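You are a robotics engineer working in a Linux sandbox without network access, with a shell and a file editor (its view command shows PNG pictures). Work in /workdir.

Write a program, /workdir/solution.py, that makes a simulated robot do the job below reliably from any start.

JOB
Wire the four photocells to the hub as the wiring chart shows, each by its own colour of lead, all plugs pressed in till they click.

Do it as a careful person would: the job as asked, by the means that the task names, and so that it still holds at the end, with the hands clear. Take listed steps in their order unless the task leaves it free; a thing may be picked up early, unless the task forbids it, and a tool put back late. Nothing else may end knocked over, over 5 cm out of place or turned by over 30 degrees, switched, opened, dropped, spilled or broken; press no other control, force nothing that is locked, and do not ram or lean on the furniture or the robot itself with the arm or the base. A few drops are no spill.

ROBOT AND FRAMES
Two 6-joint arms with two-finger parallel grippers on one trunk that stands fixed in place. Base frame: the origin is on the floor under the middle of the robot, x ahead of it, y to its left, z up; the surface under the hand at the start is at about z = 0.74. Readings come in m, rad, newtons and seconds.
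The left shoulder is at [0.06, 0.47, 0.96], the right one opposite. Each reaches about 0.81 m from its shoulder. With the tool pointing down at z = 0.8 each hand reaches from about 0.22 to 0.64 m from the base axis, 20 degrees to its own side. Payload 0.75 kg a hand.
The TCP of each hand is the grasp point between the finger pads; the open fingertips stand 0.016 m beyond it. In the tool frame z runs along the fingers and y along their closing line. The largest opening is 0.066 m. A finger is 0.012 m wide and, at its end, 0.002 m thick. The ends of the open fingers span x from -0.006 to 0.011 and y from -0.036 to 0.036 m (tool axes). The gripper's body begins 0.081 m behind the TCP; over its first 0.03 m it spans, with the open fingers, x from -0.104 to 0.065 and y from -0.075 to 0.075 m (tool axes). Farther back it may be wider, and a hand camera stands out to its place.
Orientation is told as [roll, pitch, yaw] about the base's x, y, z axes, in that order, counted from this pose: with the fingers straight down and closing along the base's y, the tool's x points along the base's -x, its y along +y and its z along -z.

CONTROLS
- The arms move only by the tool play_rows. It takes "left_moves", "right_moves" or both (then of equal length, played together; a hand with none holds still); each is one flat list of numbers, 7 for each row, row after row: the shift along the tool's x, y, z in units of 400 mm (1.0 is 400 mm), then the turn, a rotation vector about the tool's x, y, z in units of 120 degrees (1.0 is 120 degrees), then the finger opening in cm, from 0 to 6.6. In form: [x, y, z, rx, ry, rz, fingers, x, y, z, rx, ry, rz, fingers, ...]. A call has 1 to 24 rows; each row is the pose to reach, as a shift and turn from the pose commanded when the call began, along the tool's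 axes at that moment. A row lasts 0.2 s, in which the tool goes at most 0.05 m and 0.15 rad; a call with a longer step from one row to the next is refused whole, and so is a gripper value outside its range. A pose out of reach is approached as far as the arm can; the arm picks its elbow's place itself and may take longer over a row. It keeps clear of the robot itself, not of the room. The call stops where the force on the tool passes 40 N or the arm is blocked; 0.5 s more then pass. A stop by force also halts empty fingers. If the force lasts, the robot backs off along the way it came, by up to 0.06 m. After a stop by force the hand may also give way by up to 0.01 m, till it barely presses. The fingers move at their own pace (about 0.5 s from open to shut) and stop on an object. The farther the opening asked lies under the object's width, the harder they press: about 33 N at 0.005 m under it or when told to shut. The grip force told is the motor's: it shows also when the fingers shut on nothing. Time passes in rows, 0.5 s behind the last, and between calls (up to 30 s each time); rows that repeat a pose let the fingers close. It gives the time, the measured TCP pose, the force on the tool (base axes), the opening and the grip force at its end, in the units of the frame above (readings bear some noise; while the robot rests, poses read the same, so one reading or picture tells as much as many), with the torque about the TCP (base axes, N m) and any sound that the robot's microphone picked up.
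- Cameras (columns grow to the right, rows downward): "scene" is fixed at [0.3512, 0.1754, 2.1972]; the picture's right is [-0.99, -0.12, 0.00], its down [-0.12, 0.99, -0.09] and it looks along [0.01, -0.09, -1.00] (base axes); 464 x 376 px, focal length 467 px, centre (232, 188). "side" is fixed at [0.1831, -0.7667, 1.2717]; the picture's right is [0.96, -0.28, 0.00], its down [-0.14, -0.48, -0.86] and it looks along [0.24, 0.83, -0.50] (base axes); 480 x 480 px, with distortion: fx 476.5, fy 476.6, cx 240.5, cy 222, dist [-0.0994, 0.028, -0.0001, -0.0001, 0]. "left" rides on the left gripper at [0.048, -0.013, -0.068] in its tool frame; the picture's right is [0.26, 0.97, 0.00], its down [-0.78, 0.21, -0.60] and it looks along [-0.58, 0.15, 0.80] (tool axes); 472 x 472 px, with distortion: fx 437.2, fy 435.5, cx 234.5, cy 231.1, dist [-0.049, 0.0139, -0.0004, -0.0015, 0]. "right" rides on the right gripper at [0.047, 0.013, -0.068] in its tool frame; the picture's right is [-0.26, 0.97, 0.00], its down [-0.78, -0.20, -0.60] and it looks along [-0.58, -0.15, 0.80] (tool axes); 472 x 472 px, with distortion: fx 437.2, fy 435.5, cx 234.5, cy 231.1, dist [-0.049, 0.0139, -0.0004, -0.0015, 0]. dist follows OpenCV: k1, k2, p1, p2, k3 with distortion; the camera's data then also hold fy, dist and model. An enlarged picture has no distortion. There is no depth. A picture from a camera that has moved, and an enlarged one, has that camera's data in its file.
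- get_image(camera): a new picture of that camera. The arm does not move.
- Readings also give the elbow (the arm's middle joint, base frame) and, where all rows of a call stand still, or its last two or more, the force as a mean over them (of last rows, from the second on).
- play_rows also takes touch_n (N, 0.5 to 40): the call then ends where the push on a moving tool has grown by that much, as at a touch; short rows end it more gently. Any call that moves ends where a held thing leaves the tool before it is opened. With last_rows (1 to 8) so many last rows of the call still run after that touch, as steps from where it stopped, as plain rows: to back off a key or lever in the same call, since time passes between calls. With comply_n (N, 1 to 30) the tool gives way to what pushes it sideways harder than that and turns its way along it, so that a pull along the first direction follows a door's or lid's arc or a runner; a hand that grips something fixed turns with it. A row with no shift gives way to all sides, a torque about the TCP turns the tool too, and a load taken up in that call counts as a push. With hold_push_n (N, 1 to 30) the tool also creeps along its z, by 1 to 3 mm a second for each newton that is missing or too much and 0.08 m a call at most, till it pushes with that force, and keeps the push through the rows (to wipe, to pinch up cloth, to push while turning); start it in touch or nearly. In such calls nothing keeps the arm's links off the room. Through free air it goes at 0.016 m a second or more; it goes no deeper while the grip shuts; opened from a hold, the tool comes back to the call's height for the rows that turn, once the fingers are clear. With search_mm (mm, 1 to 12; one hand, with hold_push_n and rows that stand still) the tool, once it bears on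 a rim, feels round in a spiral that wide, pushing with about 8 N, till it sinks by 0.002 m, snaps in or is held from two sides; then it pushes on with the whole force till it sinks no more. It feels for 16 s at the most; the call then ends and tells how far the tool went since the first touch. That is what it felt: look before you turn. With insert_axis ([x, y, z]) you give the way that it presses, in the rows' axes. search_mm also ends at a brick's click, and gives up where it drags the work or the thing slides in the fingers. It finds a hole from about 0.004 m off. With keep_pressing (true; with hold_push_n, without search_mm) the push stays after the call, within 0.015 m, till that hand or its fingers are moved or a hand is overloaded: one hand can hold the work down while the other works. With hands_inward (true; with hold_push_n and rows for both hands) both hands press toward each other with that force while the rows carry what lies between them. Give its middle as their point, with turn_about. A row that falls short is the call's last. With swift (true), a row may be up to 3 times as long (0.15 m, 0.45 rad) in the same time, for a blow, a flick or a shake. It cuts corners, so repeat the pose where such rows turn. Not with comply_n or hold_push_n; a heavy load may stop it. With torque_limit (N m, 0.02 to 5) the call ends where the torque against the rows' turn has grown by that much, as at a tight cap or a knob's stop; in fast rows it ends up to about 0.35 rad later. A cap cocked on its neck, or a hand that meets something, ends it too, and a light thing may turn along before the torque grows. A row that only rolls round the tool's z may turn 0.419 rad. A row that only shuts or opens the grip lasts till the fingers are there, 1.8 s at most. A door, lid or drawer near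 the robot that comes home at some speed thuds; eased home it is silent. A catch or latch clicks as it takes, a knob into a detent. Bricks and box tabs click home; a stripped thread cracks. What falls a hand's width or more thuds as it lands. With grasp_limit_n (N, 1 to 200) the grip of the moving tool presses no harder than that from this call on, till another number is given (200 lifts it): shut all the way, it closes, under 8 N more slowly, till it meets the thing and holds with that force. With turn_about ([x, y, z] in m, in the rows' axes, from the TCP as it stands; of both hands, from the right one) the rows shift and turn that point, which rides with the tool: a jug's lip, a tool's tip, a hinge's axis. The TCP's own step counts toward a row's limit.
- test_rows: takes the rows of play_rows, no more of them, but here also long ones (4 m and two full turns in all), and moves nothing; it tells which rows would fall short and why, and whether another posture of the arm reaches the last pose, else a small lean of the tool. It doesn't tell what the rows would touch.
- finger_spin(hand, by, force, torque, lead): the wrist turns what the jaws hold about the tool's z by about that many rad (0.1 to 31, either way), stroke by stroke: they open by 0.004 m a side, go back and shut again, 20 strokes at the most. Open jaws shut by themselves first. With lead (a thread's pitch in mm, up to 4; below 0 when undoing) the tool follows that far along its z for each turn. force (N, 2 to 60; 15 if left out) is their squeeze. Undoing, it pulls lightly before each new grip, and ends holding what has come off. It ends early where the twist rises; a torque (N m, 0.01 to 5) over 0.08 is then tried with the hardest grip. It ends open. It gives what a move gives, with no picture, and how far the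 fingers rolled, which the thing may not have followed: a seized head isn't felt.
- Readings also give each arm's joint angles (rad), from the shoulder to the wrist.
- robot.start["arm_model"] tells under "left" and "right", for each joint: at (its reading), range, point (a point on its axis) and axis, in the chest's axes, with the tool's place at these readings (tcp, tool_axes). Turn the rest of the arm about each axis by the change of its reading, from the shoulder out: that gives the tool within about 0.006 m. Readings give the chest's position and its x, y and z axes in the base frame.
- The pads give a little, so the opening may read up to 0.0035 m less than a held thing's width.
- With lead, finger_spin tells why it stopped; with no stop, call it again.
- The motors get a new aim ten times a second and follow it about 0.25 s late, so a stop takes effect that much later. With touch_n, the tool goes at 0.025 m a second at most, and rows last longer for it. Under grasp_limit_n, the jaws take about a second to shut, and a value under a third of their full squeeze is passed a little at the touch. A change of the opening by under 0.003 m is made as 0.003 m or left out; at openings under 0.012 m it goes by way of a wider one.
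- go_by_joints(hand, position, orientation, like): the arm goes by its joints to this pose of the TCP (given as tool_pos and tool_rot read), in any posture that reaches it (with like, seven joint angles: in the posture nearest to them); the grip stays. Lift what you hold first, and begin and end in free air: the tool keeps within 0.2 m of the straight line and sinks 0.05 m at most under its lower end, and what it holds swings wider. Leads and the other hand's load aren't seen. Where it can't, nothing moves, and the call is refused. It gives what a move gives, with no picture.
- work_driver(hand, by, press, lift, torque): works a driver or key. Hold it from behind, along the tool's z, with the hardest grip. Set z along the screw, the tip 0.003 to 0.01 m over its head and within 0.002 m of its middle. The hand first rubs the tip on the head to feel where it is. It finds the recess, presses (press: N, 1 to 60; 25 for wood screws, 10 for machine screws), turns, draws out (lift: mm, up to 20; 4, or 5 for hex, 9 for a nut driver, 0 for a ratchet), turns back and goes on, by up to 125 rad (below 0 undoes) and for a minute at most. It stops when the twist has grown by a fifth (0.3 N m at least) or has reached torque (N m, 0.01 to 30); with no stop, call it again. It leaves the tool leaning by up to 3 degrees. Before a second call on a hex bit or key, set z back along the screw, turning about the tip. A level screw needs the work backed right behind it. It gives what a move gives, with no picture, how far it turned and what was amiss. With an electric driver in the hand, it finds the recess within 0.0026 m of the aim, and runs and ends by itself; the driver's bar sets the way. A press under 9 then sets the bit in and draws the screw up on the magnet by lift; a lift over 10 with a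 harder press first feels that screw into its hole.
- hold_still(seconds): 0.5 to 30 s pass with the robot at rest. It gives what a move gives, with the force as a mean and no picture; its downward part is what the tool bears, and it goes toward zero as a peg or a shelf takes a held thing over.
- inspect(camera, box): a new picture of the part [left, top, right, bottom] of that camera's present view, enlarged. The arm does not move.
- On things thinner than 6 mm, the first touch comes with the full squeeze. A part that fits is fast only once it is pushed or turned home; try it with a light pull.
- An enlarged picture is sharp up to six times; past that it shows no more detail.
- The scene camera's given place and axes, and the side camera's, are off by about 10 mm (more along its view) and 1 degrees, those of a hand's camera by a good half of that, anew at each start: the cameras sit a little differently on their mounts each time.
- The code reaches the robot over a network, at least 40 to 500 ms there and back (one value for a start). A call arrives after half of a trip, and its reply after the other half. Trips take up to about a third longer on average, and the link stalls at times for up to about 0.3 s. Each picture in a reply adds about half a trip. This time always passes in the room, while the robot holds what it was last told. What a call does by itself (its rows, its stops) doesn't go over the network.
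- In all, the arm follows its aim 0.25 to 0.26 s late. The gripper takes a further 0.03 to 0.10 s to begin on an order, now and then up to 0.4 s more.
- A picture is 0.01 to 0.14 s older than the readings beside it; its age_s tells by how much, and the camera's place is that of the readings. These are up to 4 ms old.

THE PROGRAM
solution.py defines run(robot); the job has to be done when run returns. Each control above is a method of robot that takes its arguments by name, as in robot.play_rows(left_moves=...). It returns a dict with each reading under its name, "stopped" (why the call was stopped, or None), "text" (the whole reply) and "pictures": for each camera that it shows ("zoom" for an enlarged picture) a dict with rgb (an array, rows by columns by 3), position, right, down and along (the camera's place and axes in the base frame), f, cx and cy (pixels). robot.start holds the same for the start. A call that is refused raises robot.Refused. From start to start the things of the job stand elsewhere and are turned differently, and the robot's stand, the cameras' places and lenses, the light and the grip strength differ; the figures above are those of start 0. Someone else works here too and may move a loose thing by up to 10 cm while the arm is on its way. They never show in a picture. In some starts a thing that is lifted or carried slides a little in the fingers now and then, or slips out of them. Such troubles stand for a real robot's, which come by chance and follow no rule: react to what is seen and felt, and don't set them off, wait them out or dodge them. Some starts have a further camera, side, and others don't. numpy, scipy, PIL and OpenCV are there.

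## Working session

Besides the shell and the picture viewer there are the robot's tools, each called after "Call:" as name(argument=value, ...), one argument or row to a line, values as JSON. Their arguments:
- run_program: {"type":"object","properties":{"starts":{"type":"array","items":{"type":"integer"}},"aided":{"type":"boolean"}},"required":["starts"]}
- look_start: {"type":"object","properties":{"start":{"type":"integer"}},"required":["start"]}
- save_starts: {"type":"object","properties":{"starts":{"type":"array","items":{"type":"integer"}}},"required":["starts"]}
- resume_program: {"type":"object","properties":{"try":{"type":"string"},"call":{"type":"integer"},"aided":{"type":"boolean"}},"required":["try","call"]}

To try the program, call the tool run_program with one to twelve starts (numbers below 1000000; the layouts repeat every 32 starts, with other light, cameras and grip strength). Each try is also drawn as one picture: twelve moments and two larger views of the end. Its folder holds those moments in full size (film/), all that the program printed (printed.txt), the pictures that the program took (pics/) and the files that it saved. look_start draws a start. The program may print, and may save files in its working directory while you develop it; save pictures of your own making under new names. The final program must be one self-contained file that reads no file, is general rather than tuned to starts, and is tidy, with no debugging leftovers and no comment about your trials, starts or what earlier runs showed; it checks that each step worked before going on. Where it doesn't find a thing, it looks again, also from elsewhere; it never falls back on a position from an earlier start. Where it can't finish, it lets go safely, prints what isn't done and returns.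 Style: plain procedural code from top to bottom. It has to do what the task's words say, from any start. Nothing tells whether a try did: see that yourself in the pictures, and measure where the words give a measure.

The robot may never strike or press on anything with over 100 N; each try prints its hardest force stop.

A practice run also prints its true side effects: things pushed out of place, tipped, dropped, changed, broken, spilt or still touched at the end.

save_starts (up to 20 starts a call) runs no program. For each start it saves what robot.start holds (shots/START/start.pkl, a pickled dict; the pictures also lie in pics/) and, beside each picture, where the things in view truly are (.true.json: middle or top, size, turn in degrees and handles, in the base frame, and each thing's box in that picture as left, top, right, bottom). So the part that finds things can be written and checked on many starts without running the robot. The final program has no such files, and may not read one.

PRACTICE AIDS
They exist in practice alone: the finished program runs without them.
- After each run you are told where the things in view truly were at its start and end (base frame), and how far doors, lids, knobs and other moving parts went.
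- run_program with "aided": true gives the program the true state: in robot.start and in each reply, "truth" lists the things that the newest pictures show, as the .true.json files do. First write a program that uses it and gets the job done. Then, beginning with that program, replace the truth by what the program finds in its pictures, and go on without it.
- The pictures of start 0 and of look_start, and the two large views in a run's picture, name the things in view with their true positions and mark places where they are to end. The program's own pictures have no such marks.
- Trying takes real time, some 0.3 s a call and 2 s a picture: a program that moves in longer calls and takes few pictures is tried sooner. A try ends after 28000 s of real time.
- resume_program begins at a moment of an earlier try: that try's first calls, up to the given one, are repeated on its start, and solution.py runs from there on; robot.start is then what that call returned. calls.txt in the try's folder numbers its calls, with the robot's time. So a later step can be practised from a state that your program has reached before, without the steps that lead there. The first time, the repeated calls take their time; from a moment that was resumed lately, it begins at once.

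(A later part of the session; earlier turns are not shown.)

```bash
cd /workdir && cat src/70_steps.py src/75_plugging.py
```

```text
# ---------------------------------------------------------------- taking hold of leads

ABOVE_CORDS = 1.06  # a cord that is plugged in at both ends can't be lifted higher
SHEDDING = [(0.12, 0, 0), (-0.06, 0, 1.2), (0.04, 0.09, 0.3), (0.04, -0.09, 0.3)]  # ahead, left, dip
MID_FINGER = np.array([-0.015, 0, -0.03])


def feel_up(hand, z):
    return feel_toward({hand: shifted(tool(hand), (z - tool(hand)[2, 3]) * UP)})


def shed_cord(hand, z):
    """Get a hand that a cord holds back up to a height. If no way works, it goes back the way it came.

    Going ahead with level fingers frees the camera; tipping them down lets a cord slide off a finger.
    """
    camera, heading = known.mount[hand][:3, 3], np.arctan2(*tool(hand)[1::-1, 2])
    slack, trail = apply(tool(hand), camera) - 0.03 * UP, []
    for ahead, left, dip in SHEDDING:
        R = aim(heading, dip)
        T = pose(R, slack + about_z(heading) @ [ahead, left, 0] - R @ camera)
        if ease(hand, T, known.opening[hand], known.seated) <= 0:
            continue
        log("SHED", (ahead, left, dip))  #D
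        move_by(hand, (slack - apply(tool(hand), camera)) * UP, 0.01)
        trail.append(tool(hand))
        feel_toward({hand: T})
        z = max(z, tool(hand)[2, 3] + 0.08)
        if feel_up(hand, z):
            return
        R = aim(heading, 1.2)
        T = pose(R, apply(tool(hand), MID_FINGER) - 0.005 * UP - R @ MID_FINGER)
        if dip < 1 and ease(hand, T, known.opening[hand], known.seated) > 0:
            log("SHED", "tip")  #D
            if feel_toward({hand: T}) and feel_up(hand, z):
                return
    for T in trail[::-1]:
        feel_toward({hand: T})
    raise Trouble(f"a cord holds the {hand} hand back")


def rise(hand, z):
    """Go straight up to a height. Over the rig the hand feels its way, and sheds a cord that holds it back."""
    if tool(hand)[2, 3] > z - 0.03:
        return
    if not (over_rig(hand) and (known.seated or known.grip[hand] == "cord")):
        move_by(hand, (z - tool(hand)[2, 3]) * UP, 0.036)
    elif not feel_up(hand, z):
        shed_cord(hand, z)


def backed_off(T, back, up=0.0):
    return shifted(T, up * UP - back * T[:3, 2])


def park(hand):
    rise(hand, ABOVE_CORDS if over_rig(hand) else 0.98)
    known.opening[hand] = OPEN
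    move(hand, park_pose(hand))


def let_go(hand, opening=0.03):
    """Open the fingers and draw them off the lead: back, or straight up where they are low among the cords."""
    known.grip[hand] = None
    set_fingers(hand, opening)
    if over_rig(hand) and tool(hand)[2, 3] < 0.93:
        rise(hand, ABOVE_CORDS)
    else:
        move(hand, backed_off(tool(hand), 0.07), 0.02)


def check_grip(hand):
    """Make sure that a hand still has what it took."""
    log("grip", hand, known.grip[hand], 1e3 * width(hand), known.last[hand + "_grip_force"])  #D
    if known.grip[hand] and width(hand) < EMPTY:
        known.grip[hand] = None
        raise Trouble(f"the {hand} hand has lost the lead")
    if known.grip[hand] and width(hand) > 0.0145:
        known.grip[hand] = None
        raise Trouble(f"the {hand} hand has caught more than one lead's end")
    if known.grip[hand] == "plug" and width(hand) < 0.009:
        known.grip[hand] = "cord"
        raise Trouble(f"the {hand} hand holds the cord instead of the plug")


def note_grip(hand, thing, grip):
    """Note how a hand has shut on a plug or cord, which the fingers bring to the middle between them."""
    seen = inverse(tool(hand)) @ thing
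    known.grip[hand] = grip
    known.held[hand] = frame_along(seen[:3, 2] * [1, 0, 1], seen[:3, 3] * [1, 0, 1])
    check_grip(hand)


def close_on(hand, thing, grip):
    set_fingers(hand, 0)
    note_grip(hand, thing, grip)


def places_to_hold(view, colour):
    """(grip, frame, how good) for the places at which a lead that lies in a view could be held."""
    plugs = [T for T in lying_plugs(view, colour) if clearance(T[None, :3, 3]) > 0.01]
    cords = [T for T in lying_cords(view, colour, 1) if clearance(T[None, :3, 3]) > 0.004]
    cords = [T for T, free in zip(cords, uncrowded(view, colour, cords, BESIDE_CORD)) if free]
    places = []
    for plug in plugs:  # of a lead that crosses another, the end that is far from it comes away best
        merit = 1 - 5 * max(0, 0.09 - distance_from_others(view, colour, apply(plug, -NECK * UP)))
        free = uncrowded(view, colour, [plug], BESIDE_PLUG)[0]
        neck = neck_of(view, colour, plug, cords)
        places += [("plug", plug, merit if free else merit - 2)] + ([] if neck is None else [("neck", neck, merit)])
    for T in cords[::3]:
        from_end = min([np.linalg.norm(T[:3, 3] - plug[:3, 3]) for plug in plugs], default=0.1)
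        places += [("cord", frame_along(s * T[:3, 2], T[:3, 3]), -4 * from_end) for s in (1, -1)]
    return places


def places_on_rig(colour):
    """The same for a lead that has fallen on the rig, which the hands look at from all round."""
    above, views = scene_view(apply(known.rig, [0.05, 0, 0]), 0.55), []
    for hand in SIDE:
        for heading, dip in ((0.1, 1.4), (0.5, 1.85), (0.8, 1.57), (1.3, 1.57)):
            R = aim(-heading * SIDE[hand], dip)
            T = pose(R, apply(known.rig, [0.05, 0.05 * SIDE[hand], 0.04]) - R @ apply(known.mount[hand], 0.38 * UP))
            if ease(hand, T, OPEN) > 0:
                move(hand, T)
                views.append(hand_view(hand))
        park(hand)
    VIEWS.append([above] + views)  #D
    cords = [T for T in raised_cords(above, views, colour)
             if clearance_from_rig(T[None, :3, 3]) > 0.006 and clearance_from_chart(T[None, :3, 3]) > 0.025]
    return [("cord", frame_along(s * T[:3, 2], T[:3, 3]), free - abs(T[2, 2]))
            for T, free in zip(cords, uncrowded(above, colour, cords, BESIDE_CORD)) for s in (1, -1)]


def ways_to_pick(places, wanted):
    """The ways to pick a lead up at some places; wanted tells what each (hand, grip) is worth."""
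    ways = []
    for grip, place, merit in places:
        for hand in SIDE:
            for lean in LEANS[grip] if (hand, grip) in wanted else []:
                grasp = lying_grasp(place, grip, lean)
                room = min(ease(hand, shifted(grasp, 0.008 * is_raised(place) * UP), 0.026, known.seated),
                           -strain(hand, shifted(grasp, 0.1 * UP)) / 0.2)
                if room > 0.1:
                    rating = min(room, 0.6) + merit + wanted[hand, grip] - abs(lean - LEANS[grip][0])
                    ways.append(SimpleNamespace(rating=rating, hand=hand, grip=grip, place=place, grasp=grasp))
                if room > 0.6:
                    break
    return ways


def table_views():
    return [scene_view(np.array([0.4, y, TABLE_Z]), 0.55) for y in (0.42, 0, -0.42)]


def find_lead(colour, wanted):
    """The best way to pick up a lead, or None. The scene camera looks first, then the hands' cameras."""
    def fresh_ways(places):
        return [way for way in ways_to_pick(places, wanted) if 2 > sum(
            np.linalg.norm(way.grasp[:3, 3] - place) < 0.03 for place in known.tried[colour])]

    ways = [way for view in table_views() for way in fresh_ways(places_to_hold(view, colour))]
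    if not ways and any(grip == "cord" for _, grip in wanted):
        ways = fresh_ways(places_on_rig(colour))
    for hand in SIDE:
        if not ways:
            for x, y in ((0.36, 0.55), (0.22, 0.55), (0.22, 0.3), (0.36, 0.3), (0.24, 0.06)):
                move(hand, pose(aim(-0.3 * SIDE[hand], 1.85), [x, y * SIDE[hand], 1.0]))
                ways += fresh_ways(places_to_hold(hand_view(hand), colour))
            park(hand)
    return max(ways, key=lambda way: way.rating, default=None)


def look_closer(colour, planned, wanted):
    """The way to pick a lead off the table, near a planned one, as the hand's own camera shows it."""
    hand = planned.hand
    above = shifted(planned.grasp, 0.04 * planned.place[:3, 2] * (planned.grip != "plug") + 0.09 * UP)
    move(hand, shifted(above, 0.1 * UP))
    move(hand, above)
    ways = ways_to_pick(places_to_hold(hand_view(hand), colour), {key: wanted[key] for key in wanted if key[0] == hand})
    if not ways:
        raise Trouble(f"the {colour} lead is no longer where it was")
    return max(ways, key=lambda way: way.rating - 5 * np.linalg.norm(way.place[:3, 2:] - planned.place[:3, 2:]))


def pick_up(colour, way, wanted):
    """Take a lying lead and lift it."""
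    hand = way.hand
    known.tried[colour].append(way.grasp[:3, 3])
    log("pick", hand, way.grip, way.place[:3, 3], way.place[:3, 2], way.rating)  #D
    known.opening[hand] = OPEN
    if is_raised(way.place):
        move(hand, shifted(way.grasp, (0.99 - way.grasp[2, 3]) * UP))
        set_fingers(hand, 0.022)
    else:
        way = look_closer(colour, way, wanted)
    log("pick", hand, way.grip, way.place[:3, 3], way.place[:3, 2], way.rating)  #D
    known.opening[hand] = 0.028 if way.grip == "plug" else 0.022
    move(hand, shifted(way.grasp, 0.07 * UP))
    settle(hand, shifted(way.grasp, 0.016 * UP), 0.002, 3)
    move(hand, way.grasp, 0.005)
    log("pick error", tool(hand)[:3, 3] - way.grasp[:3, 3], known.last[hand + "_ft_force"])  #D
    if known.last[hand + "_ft_force"][2] < 5:  # the fingertips don't touch yet
        move(hand, shifted(way.grasp, -0.002 * UP), 0.005)
    if tool(hand)[2, 3] > way.grasp[2, 3] + 0.007:
        raise Trouble(f"the {hand} hand does not get down to the {colour} lead")
    snap(hand, tag="to pick")  #D
    close_on(hand, way.place, way.grip)
    move_by(hand, 0.06 * UP, 0.015)
    snap(hand, tag="picked")  #D
    rise(hand, 0.96)
    check_grip(hand)


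def lift_off_rig(hand):
    """Lift a lead all the way where it may be hooked on the rig or under its cords. If it stays hooked, let it go."""
    rise(hand, 0.96)
    start = tool(hand)
    if over_rig(hand) and (known.seated or known.grip[hand] == "cord") and start[2, 3] < 1.2:
        try:
            feel_toward({hand: carrying_pose(hand, np.minimum(start[:3, 3], [0.4, 1, 2]))})
            rise(hand, 1.28)
        except Trouble:
            move(hand, start)
            let_go(hand)
            raise


def hanger_on(holder, colour):
    """Hold a lead high over the table. Returns the colour of a second lead that moves along with it, or None."""
    hand, place, views = other(holder), np.array([0.35, 0.33 * SIDE[holder], 1.34]), []
    loose = [name for name in COLOURS if name not in (colour, *known.seated.values())]
    if not loose:
        return None
    lift_off_rig(holder)
    carry(holder, carrying_pose(holder, np.array([0.35, tool(holder)[1, 3], place[2]])))
    for ahead in (0.07, 0):
        carry(holder, carrying_pose(holder, place + [ahead, 0, 0]))
        settle(hand, pose(aim(1.35 * SIDE[holder], 0.63), [0.3, 0.1 * SIDE[hand], 1.07]), 0.007)
        views.append(hand_view(hand))
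    check_grip(holder)
    return next((name for name in loose if has_moved(views, name)), None)


def room_to_take(hand, plug, heading, holding):
    """How well a hand can take a plug that hangs under the other hand at a pose (as ease tells)."""
    grasp = hanging_grasp(plug, heading, "plug")
    return min(hands_gap({hand: grasp, other(hand): holding}) / 0.025,
               *[ease(hand, backed_off(grasp, back), OPEN, known.seated) for back in (0, 0.1)])


def wait_for_plug(hand, plug, reach, holding):
    """Put an empty hand where it sees all within reach of an expected plug. Returns its heading."""
    known.opening[hand] = OPEN
    heading, _ = best_heading(hand, lambda h: room_to_take(hand, plug, h, holding))
    rise(hand, 0.95)
    move(hand, shifted(hanging_grasp(plug, heading, "plug"), 0.02 * UP - (0.06 + reach) * about_z(heading)[:, 0]))
    return heading


def still_plug(hand, colour, guess, reach, within):
    """Watch the plug that hangs within reach of a guess till it is still. Returns its pose, or None."""
    seen = []
    for look in range(14):
        rest(0.6)
        check_grip(other(hand))
        plug = hanging_plug(hand_view(hand), colour, guess, reach)
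        if plug is not None:
            seen.append(plug)
        if len(seen) > 1 and np.linalg.norm(seen[-1][:3, 3] - seen[-2][:3, 3]) < within:
            return seen[-1]
        if look > 2 * len(seen) + 1:
            break
    return None


def take_hanging(hand, colour, plug, heading, grip):
    """Close in on a hanging plug, looking again on the way, and take it or its neck."""
    holding = tool(other(hand))
    if grip == "plug" and room_to_take(hand, plug, heading, holding) < 0.2:
        heading = wait_for_plug(hand, plug, 0.04, holding)
        log("new heading", np.degrees(heading), room_to_take(hand, plug, heading, holding))  #D
    forward = about_z(heading)[:, 0]
    known.opening[hand] = 0.046
    for back in (0.05, 0.025, 0.025):
        facing = plug if grip == "plug" else frame_along(-UP, plug[:3, 3])
        settle(hand, shifted(hanging_grasp(facing, heading, "plug"), -back * forward), 0.003, 2)
        before, plug = plug, still_plug(hand, colour, plug, 0.035, 0.0025)
        if plug is None:
            raise Trouble(f"the hanging {colour} plug is out of sight")
        if back < 0.03 and np.linalg.norm(plug[:3, 3] - before[:3, 3]) < 0.005:
            break
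    log("drop", known.grip[other(hand)], tool(other(hand))[:3, 3] - plug[:3, 3])  #D
    place = plug if grip == "plug" else neck_over(plug)
    for askew in (1, 0.6, 0.25):  # where room is short, the hand follows less of the plug's slant
        grasp = hanging_grasp(frame_along(askew * place[:3, 2] - (1 - askew) * UP, place[:3, 3]), heading, grip)
        if ease(hand, grasp, 0.046, known.seated) > -0.4 and hands_gap({hand: grasp, other(hand): holding}) > 0.012:
            break
    else:
        raise Trouble(f"the {colour} plug hangs out of reach")
    if grip == "neck":  # a bent cord may run well to one side
        known.opening[hand] = OPEN
        move(hand, shifted(grasp, -0.03 * forward))
    for deeper in (0, 0.014, -0.012) if grip == "neck" else (known.deeper[hand],):
        settle(hand, shifted(grasp, deeper * forward), 0.0015, 3)
        snap(hand, tag="to close")  #D
        log("gap", hands_gap({name: tool(name) for name in SIDE}))  #D
        opening, known.grip[hand] = known.opening[hand], "cord"
        set_fingers(hand, 0)
        if width(hand) > EMPTY:
            break
        known.grip[hand] = None
        set_fingers(hand, opening)
    else:
        raise Trouble(f"the {hand} hand misses the hanging {colour} lead")
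    note_grip(hand, plug, grip)


def turn_over(hand, place):
    """Bring a hand with a plug to a place with its camera on top, so that the cord leaves the plug downward.

    It rolls on its own side with the fingers down, where the cord can't wind round them.
    """
    inward = -np.pi / 2 * SIDE[hand]
    side, over = np.array([0.36, 0.36 * SIDE[hand], 1.19]), aim(inward + np.pi, np.pi + 0.26)
    for T in (carrying_pose(hand, side + 0.14 * UP), pose(aim(inward, 1.2), side),
< truncated lines 328-372 >
...(holder, HANDOVER + [-0.02, 0.03 * SIDE[holder], drop]))
        plug = still_plug(hand, colour, expected, 0.085, 0.006)
        if plug is not None:
            break
    return plug, heading


def take_far_end(hand, colour, grip):
    """Take the far end of the lead that the other hand holds; a kinked lead is straightened first."""
    holder = other(hand)
    drops = (0.31, 0.22, 0.38) if known.grip[holder] == "cord" else (0.365, 0.29, 0.2)
    plug, heading = hang_out(hand, colour, drops)
    if known.grip[holder] == "plug" and (known.troubles or plug is None or angle_between(plug[:3, 2], -UP) > 0.45):
        straighten(holder)
        plug, heading = hang_out(hand, colour, drops)
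    if plug is None:
        park(hand)
        lay_down(holder)
        raise Trouble(f"no {colour} plug hangs in view")
    if known.grip[holder] == "neck" and tool(holder)[2, 3] - plug[2, 3] < 0.29:
        known.grip[holder] = "cord"
    take_hanging(hand, colour, plug, heading, grip)


def draw_off(hand, colour):
    """Take a lead that hangs on the one in the other hand by a plug, draw it off, and lay it down."""
    holder = other(hand)
    try:
        plug, heading = hang_out(hand, colour, (0.5, 0.4, 0.3))
        if plug is None:
            raise Trouble(f"the {colour} lead is tangled with another")
        take_hanging(hand, colour, plug, heading, "plug")
        for out, z in ((0.13, {hand: 1.27, holder: 1.48}), (0.5, {hand: 1.3, holder: 1.35})):
            goals = {name: carrying_pose(name, np.array([0.33, out * SIDE[name], z[name]])) for name in SIDE}
            if not feel_toward(goals):
                raise Trouble(f"the {colour} lead is knotted to another")
            log("apart", out, [known.last[h + "_ft_force"] for h in SIDE], [tool(h)[:3, 3] for h in SIDE])  #D
            TAG[0] = "apart"; scene_view(np.array([0.33, 0, 1.2]), 1.2); TAG[0] = ""  #D
    except Trouble:
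        let_go(hand)
        park(hand)
        lay_down(holder)
        raise
    lay_down(hand)


def turn_to_offer(hand, plug, heading):
    """How the other hand is to turn so that the plug under it is upright and this hand has room to take it."""
    now, upright = tool(other(hand)), turn_of(swing(plug[:3, 2], -UP))

    def rate(R):
        holding = pose(R @ now[:3, :3], now[:3, 3])
        turned = holding @ inverse(now) @ plug
        room = min(0.6, ease(other(hand), holding, 0, known.seated), room_to_take(hand, turned, heading, holding))
        return room - 0.7 * max(0.15, angle_between(turned[:3, 2], -UP)) - 0.1 * np.linalg.norm(turn_of(R))

    return max((about_z(yaw) @ turn(share * upright) for yaw in np.arange(-3, 4) * 0.2 for share in (0, 0.5, 1)),
               key=rate)


def take_near_end(hand, colour, socket):
    """Take the plug that hangs under the other hand, of a lead whose far end already sits in a socket.

    The cord is held out toward the robot, so that it leads away from both hands; after a trouble, more to one side.
    """
    holder, foot = other(hand), socket_place(socket) * [1, 1, 0]
    place = foot + 0.18 * unit([0.2, 0.1 * SIDE[hand] * known.troubles, 0] - foot) + HANDOVER[2] * UP
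    neck = max(NECK, np.linalg.norm(known.held[holder][:3, 3]) - 0.015)
    expected, holding = frame_along(-UP, place), carrying_pose(holder, place + neck * UP)
    heading = wait_for_plug(hand, expected, 0.05, holding)
    rise(holder, 1.0)
    move(holder, carrying_pose(holder, (foot + place) * [0.5, 0.5, 0] + 1.1 * UP))
    carry(holder, holding)
    for turns_left in (2, 1, 0):
        plug = still_plug(hand, colour, shifted(expected, 0.015 * UP), 0.075, 0.004)
        if plug is None:
            known.grip[holder] = "cord"
            raise Trouble(f"no {colour} plug hangs in view")
        R = turn_to_offer(hand, plug, heading)
        log("offer", np.degrees(heading), np.degrees(turn_of(R)).round(), room_to_take(hand, plug, heading, tool(holder)))  #D
        if not turns_left or np.allclose(R, np.eye(3)):
            break
        carry(holder, pose(R @ tool(holder)[:3, :3], tool(holder)[:3, 3]))
    take_hanging(hand, colour, plug, heading, "plug")


def put_below(hand):
    """Of two hands that hold a lead, bring this one below the other.

    They face each other all the way, so that the cord keeps off the grippers; if it catches, the other hand lets go.
    """
    apart = tool(hand)[:3, 3] - tool(other(hand))[:3, 3]
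    if apart[2] > 0:
        half = min(0.14, 0.45 * np.linalg.norm(apart))
        middle = HANDOVER + (0.375 - half) * UP
        for angle in np.radians([45, 90, 135, 160]):
            out = half * np.array([0, SIDE[hand] * np.sin(angle), np.cos(angle)])
            goals = {hand: carrying_pose(hand, middle + out), other(hand): carrying_pose(other(hand), middle - out)}
            if not feel_toward(goals):
                let_go(other(hand))
                raise Trouble("the cord has caught on a gripper")
            TAG[0] = "swap"; scene_view(middle, 0.5); TAG[0] = ""  #D


def place_to_lay(hand, socket, pickers):
    """Where to lay the plug of a lead whose other end sits in a socket, so that one of the pickers can take it."""
    def rate(plug):
        laying = min(ease(hand, shifted(laying_pose(hand, plug), z * UP), 0.03, known.seated) for z in (0, 0.12))
        grasp = lying_grasp(plug, "plug", LEANS["plug"][0])
        picking = max(ease(picker, grasp, 0.028, known.seated) for picker in pickers)
        away = plug[:3, 3] - socket_place(socket)
        return 3 * min(0.3, laying) + np.clip(picking, 0, 0.6) + 0.1 * plug[:3, 2] @ unit(away) - np.linalg.norm(away)

    span = np.arange(-0.24, 0.25, 0.04)
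    spots = socket_place(socket) * [1, 1, 0] + grid(span, span, [LYING_Z])
    return max((frame_along(direction, spot) for spot in spots for direction in level_directions(8)
                if clearance(spot[None]) > 0.035 and np.linalg.norm(spot - socket_place(socket)) < 0.29), key=rate)


def laying_pose(hand, plug):
    """The tool pose in which the end that a hand holds is just above a lying plug's pose."""
    grip = known.grip[hand]
    place = plug if grip == "plug" else shifted(plug, -NECK * plug[:3, 2])
    return shifted(lying_grasp(place, grip, LEANS[grip][0]), 0.012 * UP)


def lay_down(hand, socket=None, pickers=SIDE):
    """Lay a lead on the table: beside the rig if its other end sits in a socket, else on the hand's own side."""
    rise(hand, 0.98)
    if socket is None:
        plug = frame_along([-1, 0, 0], [0.3, 0.4 * SIDE[hand], LYING_Z])
        carry(hand, carrying_pose(hand, np.array([0.47, 0.4 * SIDE[hand], TABLE_Z + 0.42])))
    else:
        plug = place_to_lay(hand, socket, pickers)
        move(hand, shifted(laying_pose(hand, plug), 0.17 * UP), 0.02)
    log("lay", plug[:3, 3], plug[:3, 2])  #D
    for shift in (0.04 * plug[:3, 2] + 0.07 * UP, 0):  # the plug is drawn along, so that it comes to lie straight
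        move(hand, shifted(laying_pose(hand, plug), shift), 0.02)
    known.grip[hand] = None
    set_fingers(hand, 0.03)
    park(hand)


def seated_plug(socket):
    return frame_along(-UP, socket_place(socket) + PLUG_FACE * UP)


def pull_out(hand, colour, socket, heading):
    """Shut the fingers, which stand around a seated plug, and pull it out."""
    settle(hand, hanging_grasp(seated_plug(socket), heading, "plug"))
    close_on(hand, seated_plug(socket), "plug")
    known.grip[hand], pops = None, known.sounds["pop"]
    bear_on(hand, known.held[hand][:3, 3], -np.arange(8, 35, 2), lambda _: known.sounds["pop"] > pops)
    if known.sounds["pop"] == pops:
        raise Trouble(f"the {colour} plug does not come out of {socket}")
    known.grip[hand] = "plug"
    del known.seated[socket]


def unplug(hand, colour, socket):
    """Go to a seated plug and pull it out of its socket again."""
    heading, _ = plug_in_heading(hand, socket, USUAL_HOLD, [name for name in known.seated if name != socket])
    grasp = hanging_grasp(seated_plug(socket), heading, "plug")
    known.opening[hand] = 0.026
    move(hand, backed_off(grasp, 0.05, 0.1))
    move(hand, backed_off(grasp, 0.04))
    move(hand, backed_off(grasp, 0.01), 0.01)
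    pull_out(hand, colour, socket, heading)
    move_by(hand, 0.03 * UP, 0.01)


# ---------------------------------------------------------------- plugging in

IN_HOLE = 0.0033  # a pin that stands on a socket's rim gets less deep than this
OFFSETS = 0.001 * np.array([(0, 0), (0, 0), (2.2, 0), (-2.2, 0), (0, 2.2), (0, -2.2),
                            (4, 1), (-4, -1), (1, -4), (-1, 4)])


def pin_depth(hand, socket):
    return socket_place(socket)[2] - apply(tool(hand) @ known.held[hand], PLUG_TIP * UP)[2]


def pin_in_hole(hand, socket):
    miss = apply(tool(hand) @ known.held[hand], PLUG_TIP * UP) - socket_place(socket)
    log("no click", 1e3 * miss)  #D
    return pin_depth(hand, socket) > IN_HOLE and np.hypot(*miss[:2]) < 0.005


def press(hand, point, forces, hopeless):
    """Press down ever harder till there is a click or it is hopeless(force). Tells whether it clicked."""
    clicks = known.sounds["snap"]

    def done(force):
        log("  press", force, (1e3 * (apply(tool(hand), point) - first)).round(1), known.last[hand + "_ft_force"], known.last.get("heard"))  #D
        return known.sounds["snap"] > clicks or hopeless(force)

    first = apply(tool(hand), point)  #D
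    bear_on(hand, point, forces, done)
    return known.sounds["snap"] > clicks


def press_by_boot(hand, socket):
    """Press a plug that is part way in by its boot, where the fingers can't slide down it. Tells if it clicked."""
    corner, before = FINGERTIPS[1], tool(hand)
    plug, R = before @ known.held[hand], before[:3, :3]
    boot = socket_place(socket) + (PLUG_TIP + PLUG_FACE + 0.002 - pin_depth(hand, socket)) * UP
    goal = pose(R, boot + 0.005 * unit(R[:, 2] * [1, 1, 0]) - R @ corner)
    known.grip[hand] = None
    set_fingers(hand, 0.02)
    move(hand, shifted(goal, 0.003 * UP), 0.01)
    settle(hand, goal, 0.001)
    set_fingers(hand, 0)
    log("boot", 1e3 * width(hand))  #D
    snap(hand, tag="boot")  #D
    if width(hand) > 0.003 and press(hand, corner, np.arange(8, 33, 4),
                                     lambda _: apply(tool(hand), corner)[2] < boot[2] - 0.012):
        return True
    set_fingers(hand, 0.024)
    settle(hand, before)
    close_on(hand, plug, "plug")
    return False


def draw_out(hand, socket):
    if known.grip[hand] and pin_depth(hand, socket) > 0:
        bear_on(hand, known.held[hand][:3, 3], -np.arange(4, 29, 4), lambda _: pin_depth(hand, socket) < 0)


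def clear_socket(hand, colour, socket, heading):
    """Draw the pin out of a socket, and with it brush off any cord that lies there."""
    draw_out(hand, socket)
    place = socket_place(socket)
    move(hand, upright_pose(known.held[hand], place + 0.022 * UP, heading), 0.01)
    check_grip(hand)
    see_held_plug(hand, colour)
    held = known.held[hand]
    for out in 0.018 * level_directions(6):
        stroke = [upright_pose(held, place + step, heading)
                  for step in (0.0027 * UP, out + 0.0027 * UP, out - 0.006 * UP, out + 0.01 * UP, 0.01 * UP)]
        if ease(hand, stroke[2], 0.012, known.seated) > 0:
            settle(hand, stroke[0], 0.0008)
            look(hand, place, socket)  #D
            for T in stroke[1:]:
                move(hand, T, 0.008)


def try_socket(hand, colour, socket, heading, offset):
    """Lower the held plug onto a socket, offset (ahead, left) from its middle, and press. Tells if it clicked."""
    place = socket_place(socket) + about_z(heading)[:, :2] @ offset
    move(hand, upright_pose(known.held[hand], place + 0.022 * UP, heading), 0.015)
    check_grip(hand)
    see_held_plug(hand, colour)  # where a cord hides it now, it is taken to lie as last seen
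    held = known.held[hand]
    if room_to_press(hand, held, upright_pose(held, place - 0.01 * UP, heading), 0.012, known.seated) < -0.3:
        raise Trouble(f"the {colour} plug has turned in the fingers")
    tip = apply(held, PLUG_TIP * UP)
    move(hand, upright_pose(held, place + 0.011 * UP, heading))
    settle(hand, upright_pose(held, place + 0.005 * UP, heading), 0.001, 4)
    log("tip error", 1e3 * (apply(tool(hand), tip) - place))  #D
    look(hand, place, socket)  #D
    clicks = known.sounds["snap"]
    for height in (0.001, -0.003):
        move(hand, upright_pose(held, place + height * UP, heading), 0.002)
        log("tip error", 1e3 * (apply(tool(hand), tip) - place), known.last[hand + "_ft_force"])  #D
    if known.sounds["snap"] > clicks or press(hand, tip, PRESSES, lambda force: (
            force > 7 and not IN_HOLE < pin_depth(hand, socket) < 0.013)):
        return True
    check_grip(hand)
    see_held_plug(hand, colour, free=False)
    return False


def press_home(hand, colour, socket, heading):
    """Try a socket till the plug clicks: a little aside after a miss, in other ways after a jam."""
    misses = jams = 0
    while not try_socket(hand, colour, socket, heading, OFFSETS[misses]):
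        if not pin_in_hole(hand, socket):
            misses += 1
            move_by(hand, 0.012 * UP, 0.005)
        elif jams and press_by_boot(hand, socket):
            break
        else:
            jams += 1
            clear_socket(hand, colour, socket, heading)
        if misses == len(OFFSETS) or jams == 4:
            known.failures[hand, socket] += 1
            raise Trouble(f"the {colour} plug does not go into {socket}")
    log("CLICK", socket, OFFSETS[misses], jams)  #D


def leave_plug(hand, colour, socket, heading):
    """Let go of a seated plug. If its cord is looped round the hand, pull the plug out again, so that it runs free."""
    known.grip[hand] = None
    set_fingers(hand, 0.024)
    if feel_up(hand, ABOVE_CORDS):
        return
    log("UNPLUG")  #D
    feel_toward({hand: hanging_grasp(seated_plug(socket), heading, "plug")})
    pull_out(hand, colour, socket, heading)
    feel_up(hand, tool(hand)[2, 3] + 0.025)
    let_go(hand, OPEN)
    feel_toward({hand: park_pose(hand)})
    raise Trouble(f"the cord was looped round the {hand} hand")


def plug_in(hand, colour, socket):
    """Take the held plug to a socket and press it in; the other hand follows if it holds the lead too."""
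    held, place, helper = known.held[hand], socket_place(socket), other(hand)
    heading, _ = plug_in_heading(hand, socket, held, known.seated)
    log("plug in", hand, socket, np.degrees(heading), _)  #D
    rise(hand, 0.95)
    for tip, lean in ((place * [1, 1, 0] + (PLATE_Z + 0.17) * UP, 0.7), (place + 0.022 * UP, 0.6)):
        goals = {hand: upright_pose(held, tip, heading)}
        if known.grip[helper]:
            goals[helper] = escort_pose(helper, goals[hand], lean)
        glide(goals, 0.025)
    try:
        press_home(hand, colour, socket, heading)
    except Trouble:
        draw_out(hand, socket)
        raise
    known.seated[socket], known.troubles = colour, 0
    leave_plug(hand, colour, socket, heading)
```

```bash
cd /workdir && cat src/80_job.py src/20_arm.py
```

```text
# ---------------------------------------------------------------- the job

ROUNDS = 4  # how often the work on one lead is begun at the most


def fitness(hand, sockets, plugged):
    """How well a hand reaches all these sockets, one after the other; less well where it has failed before."""
    return min(plug_in_heading(hand, socket, USUAL_HOLD, [*plugged, *sockets[:k]])[1]
               * 0.4 ** known.failures[hand, socket] for k, socket in enumerate(sockets))


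def holds_well(hand, colour, socket):
    """Whether a hand holds its plug so that it can press it into a socket."""
    if not see_held_plug(hand, colour):
        known.grip[hand] = "cord"
        raise Trouble(f"the {colour} plug does not show between the fingers")
    held = known.held[hand]
    reach = max(np.cross(FINGERTIPS - held[:3, 3], held[:3, 2])[:, 1])
    known.deeper[hand] = 0.004 * (reach <= 0.003)  # what the next grasp is to make up for
    rating = plug_in_heading(hand, socket, held, known.seated)[1]
    log("hold", reach, rating)  #D
    return rating > 0.1 and reach > 0.003


def first_end_step(colour, socket, able):
    """With both ends free: one hand that is able is to hold a plug, and the other the neck of the other plug."""
    holders = [hand for hand in SIDE if known.grip[hand]]
    plugger = next((hand for hand in able if known.grip[hand] == "plug"), None)
    if plugger and known.grip[other(plugger)] == "neck":
        put_below(plugger)
        if holds_well(plugger, colour, socket):
            plug_in(plugger, colour, socket)
        else:
            let_go(plugger)
    elif len(holders) == 2:
        loser = other(plugger) if plugger else max(SIDE, key=lambda hand: (known.grip[hand] != "neck", hand in able))
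        put_below(loser)
        let_go(loser)
    elif holders:
        free = other(holders[0])
        take_far_end(free, colour, "plug" if free in able and not plugger else "neck")
    else:
        wanted = {(hand, grip): 0.4 * (other(hand) in able) for hand in SIDE for grip in ("neck", "cord")}
        wanted.update({(hand, "plug"): 0.6 * (hand in able) - 0.3 + 0.8 * (known.troubles > 0) for hand in SIDE})
        way = find_lead(colour, wanted)
        if way is None:
            raise Trouble(f"the {colour} lead is nowhere to be picked up")
        pick_up(colour, way, wanted)
        tangled = hanger_on(way.hand, colour)
        if tangled:
            draw_off(other(way.hand), tangled)


def second_end_step(colour, filled, socket, able):
    """With one end in its socket: a hand that is able is to hold the other plug."""
    holders = [hand for hand in SIDE if known.grip[hand]]
    plugger = next((hand for hand in able if known.grip[hand] == "plug"), None)
    if plugger and holds_well(plugger, colour, socket):
        if known.grip[other(plugger)]:
            let_go(other(plugger))
            park(other(plugger))
        plug_in(plugger, colour, socket)
    elif len(holders) == 2:
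        let_go(next((hand for hand in able if known.grip[hand] != "neck"), able[0]))
    elif holders and other(holders[0]) in able and known.grip[holders[0]] == "neck" and known.troubles < 2:
        take_near_end(other(holders[0]), colour, filled)
    elif holders:
        lay_down(holders[0], filled, able)
    else:
        wanted = {(hand, "plug"): 0.5 for hand in able}
        wanted.update({(other(hand), "neck"): 0 for hand in able if known.troubles < 2})
        way = find_lead(colour, wanted)
        if way is None:
            unplug(max(SIDE, key=lambda hand: fitness(hand, [filled], known.seated.keys() - {filled})), colour, filled)
        else:
            pick_up(colour, way, wanted)


def recover():
    """After a trouble: see what the hands still hold, and clear the empty ones away."""
    rest()
    for hand in SIDE:
        with suppress(Trouble):
            check_grip(hand)
    for hand in SIDE:
        if not known.grip[hand] and np.linalg.norm(tool(hand)[:3, 3] - park_pose(hand)[:3, 3]) > 0.05:
            let_go(hand)
            park(hand)


def wire(colour, sockets):
    """Join two sockets with the lead of one colour, a step at a time as things stand."""
    known.troubles = 0
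    for _ in range(24):
        empty = [socket for socket in sockets if socket not in known.seated]
        if not empty:
            return
        rated = {hand: fitness(hand, empty, known.seated) for hand in SIDE}
        able = [hand for hand in sorted(SIDE, key=rated.get, reverse=True)
                if rated[hand] >= min(0.35, max(rated.values()))]
        log("STEP", colour, able, known.grip, empty)  #D
        try:
            if len(empty) == 2:
                first_end_step(colour, empty[0], able)
            else:
                second_end_step(colour, sockets[empty[0] == sockets[0]], empty[0], able)
        except Trouble as trouble:
            log("TROUBLE", trouble)  #D
            shot("trouble", 0.8)  #D
            known.troubles += 1
            if known.troubles == 4:
                raise
            print(f"Trying again with the {colour} lead: {trouble}.")
            recover()
            if known.troubles == 2 and len(empty) == 2 and "plug" not in known.grip.values():
                clear_hands()
    raise Trouble(f"no end to the work on the {colour} lead")


def clear_hands(sockets=()):
    """Put down the lead for these sockets if a hand still holds it, and park the hands."""
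    filled = next((socket for socket in sockets if socket in known.seated), None)
    with suppress(Trouble):
        recover()
        holders = sorted((hand for hand in SIDE if known.grip[hand]), key=lambda hand: tool(hand)[2, 3])
        for hand in holders[:-1]:
            let_go(hand)
            park(hand)
        for hand in holders[-1:]:
            lay_down(hand, filled)
    for hand in SIDE:
        with suppress(Trouble):
            if known.grip[hand]:
                let_go(hand)
            park(hand)


def check_seated():
    """Look whether every plug that has clicked still stands in its socket; one that doesn't is to be done again."""
    if any(over_rig(hand) for hand in SIDE):
        return
    view = scene_view(apply(known.rig, [0.05, 0, 0]), 0.45)
    body = grid([-0.004, 0, 0.004], [-0.004, 0, 0.004], [0.016, 0.022, 0.028])
    for socket, colour in list(known.seated.items()):
        if nearest(colour_share(view, colour), project(view, socket_place(socket) + body)).mean() < 0.08:
            log("PULLED", socket)  #D
            del known.seated[socket]


def outlook(colour, wiring, plugged):
    """How well the hands reach the sockets of this lead and then, in their best order, those of the rest."""
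    empty = [socket for socket in wiring[colour] if socket not in plugged]
    rating, plugged = max(fitness(hand, empty, plugged) for hand in SIDE), {*plugged, *empty}
    later = [outlook(name, wiring, plugged) for name in COLOURS if not plugged >= set(wiring[name])]
    return min(0.6, rating) + max(later, default=0)


def next_lead(colours, wiring):
    """Which of these leads to wire next.

    What counts most is to leave room for the others. After that the inner photocells come first, since cords
    later crowd them, and then the lead that lies nearest to the rig.
    """
    def merit(colour):
        distance = min([clearance_from_rig(place[None, :3, 3]) for view in views
                        for _, place, _ in places_to_hold(view, colour)], default=0.3)
        return outlook(colour, wiring, known.seated) - 0.6 * abs(SOCKETS[wiring[colour][0]][1]) - 0.1 * distance

    views = table_views()
    return max(colours, key=merit)


def run(robot):
    begin(robot)
    try:
        survey()
        wiring = read_chart()
    except Trouble as trouble:
        clear_hands()
        print(f"Nothing is wired: {trouble}.")
        return
    show_calibration(); save_state("state0.pkl")  #D
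    rounds = Counter()
    while True:
        check_seated()
        unwired = [colour for colour in COLOURS if not known.seated.keys() >= set(wiring[colour])]
        fewest = min([rounds[colour] for colour in unwired], default=ROUNDS)
        if fewest == ROUNDS:
            break
        colour = next_lead([colour for colour in unwired if rounds[colour] // 2 == fewest // 2], wiring)
        rounds[colour] += 1
        try:
            wire(colour, wiring[colour])
        except Trouble as trouble:
            print(f"The {colour} lead is put down again: {trouble}.")
        clear_hands(wiring[colour])
    for colour in unwired:
        print(f"Not done: the {colour} lead from {wiring[colour][0]} to {wiring[colour][1]}.")
    if not unwired:
        log("ALL DONE")  #D
        print("All four photocells are wired; each plug clicked home.")


# ---------------------------------------------------------------- the arms

UPPER_ARM, FOREARM, HAND, ELBOW_BEND = 0.30585, 0.30, 0.1997, 0.19595
JOINTS_LOW = np.array([-3.0, -1.75, 0.45, -2.85, 0.3, -2.85])
JOINTS_HIGH = np.array([3.0, 1.17, 3.0, 2.85, 2.1, 2.85])
DEAD_BAND = np.radians([0.25, 0.52, 0.38, 0.1, 0.05, 0.15])
STIFFNESS = np.array([44, 225, 200, 42, 40, 7.0])  # N m for each rad that a joint is held off its aim


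def about_z(a):
    c, s = np.cos(a), np.sin(a)
    return np.array([[c, -s, 0], [s, c, 0], [0, 0, 1]])


def about_y(a):
    c, s = np.cos(a), np.sin(a)
    return np.array([[c, 0, s], [0, 1, 0], [-s, 0, c]])


def other(hand):
    return "right" if hand == "left" else "left"


def shoulder(hand):
    return np.array([0.06, 0.47 * SIDE[hand], 0.96])


def tool_at(hand, q):
    s = -SIDE[hand]
    upper = about_z(s * q[0]) @ about_y(q[1] + ELBOW_BEND)
    fore = about_z(s * q[0]) @ about_y(q[1] + q[2])
    R = fore @ about_z(s * q[3]) @ about_y(q[4]) @ about_z(s * q[5])
    return pose(R, shoulder(hand) + UPPER_ARM * upper[:, 2] + FOREARM * fore[:, 2] + HAND * R[:, 2])


def joints_for(hand, T):
    """Joint angles for a tool pose, elbow up; the arm is stretched where the pose is too far."""
    s, wrist = -SIDE[hand], T[:3, 3] - HAND * T[:3, 2] - shoulder(hand)
    heading = np.arctan2(wrist[1], wrist[0])
    bend = np.arccos(np.clip((wrist @ wrist - UPPER_ARM ** 2 - FOREARM ** 2) / (2 * UPPER_ARM * FOREARM), -1, 1))
    lean = (np.arctan2(np.hypot(*wrist[:2]), wrist[2])
            - np.arctan2(FOREARM * np.sin(bend), UPPER_ARM + FOREARM * np.cos(bend)))
    M = (about_z(heading) @ about_y(lean + bend)).T @ T[:3, :3]
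    return np.array([s * heading, lean - ELBOW_BEND, bend + ELBOW_BEND, s * np.arctan2(M[1, 2], M[0, 2]),
                     np.arccos(np.clip(M[2, 2], -1, 1)), s * np.arctan2(M[2, 1], -M[2, 0])])


def read_tool(hand):
    R = Rotation.from_euler("xyz", known.last[hand + "_tool_rot"]).as_matrix() @ FINGERS_DOWN
    return pose(R, known.last[hand + "_tool_pos"])


def read_joints(hand):
    return np.delete(np.array(known.last[hand + "_joint angles"], float), 2)


def corrected(hand, T, q, offsets):
    """The true pose of a tool that reads T at joint readings q."""
    return tool_at(hand, q + offsets) @ inverse(tool_at(hand, q)) @ T


def tool(hand):
    return corrected(hand, read_tool(hand), read_joints(hand), known.offsets[hand])


def width(hand):
    return known.last[hand + "_width"]


def keep(reply):
    known.last = reply
    known.sounds.update(sound for sound in ("snap", "pop") if sound in str(reply.get("heard")))
    if reply.get("heard") or reply.get("stopped"): log("HEARD", reply.get("heard"), "STOP", reply.get("stopped"))  #D
    return reply


def rest(seconds=0.5):
    keep(known.robot.hold_still(seconds=seconds))


def play(steps, **options):
    """Play poses that are given, for each hand, in its present tool frame."""
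    moves = {hand + "_moves": [float(v) for D in rows for v in (
        *D[:3, 3] / 0.4, *turn_of(D[:3, :3]) / np.radians(120), 100 * known.opening[hand])]
        for hand, rows in steps.items()}
    try:
        stopped = keep(known.robot.play_rows(**moves, **options))["stopped"]
    except known.robot.Refused as refusal:
        stopped = str(refusal)
    if stopped:
        raise Trouble(stopped)


def past_friction(hand, line):
    """Joint angles to ask for along a line: a joint that turns back must first cross its dead band."""
    start, wound, asked = known.wound[hand], known.wound[hand], [line[0]]
    for q, change in zip(line[1:], np.diff(line, axis=0)):
        wound = np.clip(wound + 4 * change, -DEAD_BAND, DEAD_BAND)
        asked.append(q + wound - start)
    known.wound[hand] = wound
    return asked


def longest_step(path):
    """The longest step of a path in metres, with turns counted by a lever of 0.3 m."""
    return max(max(np.linalg.norm(B[:3, 3] - A[:3, 3]), np.linalg.norm(turn_of(A[:3, :3].T @ B[:3, :3])) * 0.3)
               for A, B in zip(path, path[1:]))


def slopes_of(hand, q, point=(0, 0, 0)):
    """How a point of the tool moves with each joint (3 by 6)."""
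    at = apply(tool_at(hand, q), point)
    return np.column_stack([(apply(tool_at(hand, q + 1e-5 * e), point) - at) / 1e-5 for e in np.eye(6)])


def per_newton(hand, q, point):
    """How far each joint is to be asked past its place for a point of the tool to push down with one newton."""
    return -slopes_of(hand, q, point)[2] / STIFFNESS


def joint_line(hand, first, last, shares):
    """Joint angles at shares of the way from first to last, with the TCP going straight."""
    ends = [tool_at(hand, q)[:3, 3] for q in (first, last)]
    line = first + np.outer(shares, last - first)
    for q, goal in zip(line, ends[0] + np.outer(shares, ends[1] - ends[0])):
        for _ in range(4):
            slopes, miss = slopes_of(hand, q)[:, :3], goal - tool_at(hand, q)[:3, 3]
            q[:3] += np.linalg.solve(slopes.T @ slopes + 0.003 * np.eye(3), slopes.T @ miss)
    return line


def glide(goals, step=0.036, ramp=1, **options):
    """Take one hand or both straight to true poses, speeding up and slowing down over ramp rows."""
    ends = {hand: (joints_for(hand, read_tool(hand)), joints_for(hand, T) - known.offsets[hand])
            for hand, T in goals.items()}
    count = ramp
    while True:
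        shares = np.r_[0, np.cumsum(np.convolve(np.ones(count) / count, np.ones(ramp) / ramp))]
        lines = {hand: joint_line(hand, *ends[hand], shares) for hand in ends}
        longest = max(longest_step([tool_at(hand, q) for q in line]) for hand, line in lines.items())
        if longest <= step:
            break
        count = int(count * longest / step) + 1
        if count > 300:
            raise Trouble("no way for the arm")
    paths = {hand: [tool_at(hand, q) for q in past_friction(hand, line)] for hand, line in lines.items()}
    for first in range(0, len(shares) - 1, 24):
        play({hand: [inverse(path[first]) @ T for T in path[first + 1:first + 25]] for hand, path in paths.items()},
             **options)


def move(hand, T, step=0.036):
    glide({hand: T}, step)


def carry(hand, T):
    """Move a hand from which a lead hangs; ramps as long as one swing of it leave it hanging still."""
    glide({hand: T}, ramp=6)


def move_by(hand, shift, step):
    move(hand, shifted(tool(hand), shift), step)


def feel_toward(goals):
    """Move one hand or both toward poses, but stop as soon as something holds them back. Tells if they got there."""
    try:
        glide(goals, 0.02, touch_n=20)  # the joints' friction alone can read as 15 N
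    except Trouble:
        log("FELT", [(hand, tool(hand)[:3, 3], T[:3, 3], known.last[hand + "_ft_force"]) for hand, T in goals.items()])  #D
        shot("felt")  #D
        return False
    return True


def settle(hand, T, within=0.0012, tries=4):
    """Correct the hand's place till it lies at T; the joints' friction holds it off."""
    for _ in range(tries):
        if np.linalg.norm(T[:3, 3] - tool(hand)[:3, 3]) < within:
            break
        move(hand, T, 0.025)
    if np.linalg.norm(T[:3, 3] - tool(hand)[:3, 3]) > 0.008:
        raise Trouble(f"the {hand} hand does not get to its place")


def strain(hand, T):
    """How far a pose lies outside the joints' easy range (below 0: inside), in rad."""
    q = joints_for(hand, T)
    return np.max([JOINTS_LOW - q, q - JOINTS_HIGH])


def set_fingers(hand, opening):
    known.opening[hand] = opening
    play({hand: [pose()]})


def bear_on(hand, point, forces, done):
    """Push a point of the tool straight down (below 0: pull it up) with one force after the other till done(force).

    The joints are springs, so each is asked past its place by its share of the load; a plain move
    of the tool would push sideways as well. Where the tool still drifts aside, it is steered back.
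    The wrist rocks a little, which keeps a pin from jamming.
    """
    start = asked = joints_for(hand, read_tool(hand))
    slopes, first = slopes_of(hand, start, point), apply(read_tool(hand), point)
    load, steering = per_newton(hand, start, point), np.zeros(6)
    rocking = np.outer([1, 1, -1, -1, 1, 1, -1, -1, 0], [0, 0, 0, 0, 0, 0.03])

    def ask(line):
        play({hand: [inverse(tool_at(hand, asked)) @ tool_at(hand, q) for q in line]})
        return line[-1]

    for force in forces:
        drift = (apply(read_tool(hand), point) - first) * [1, 1, 0]
        steering[:3] -= np.linalg.pinv(slopes[:, :3]) @ unit(drift) * np.clip(np.linalg.norm(drift) - 0.0012, 0, 0.002)
        loaded = start + force * load + steering
        asked = ask([*np.linspace(asked, loaded, 3)[1:], *(loaded + rocking)])
        if done(force):
            break
    ask(np.linspace(asked, joints_for(hand, read_tool(hand)), 6)[1:])
    known.wound[hand] = np.zeros(6)
```

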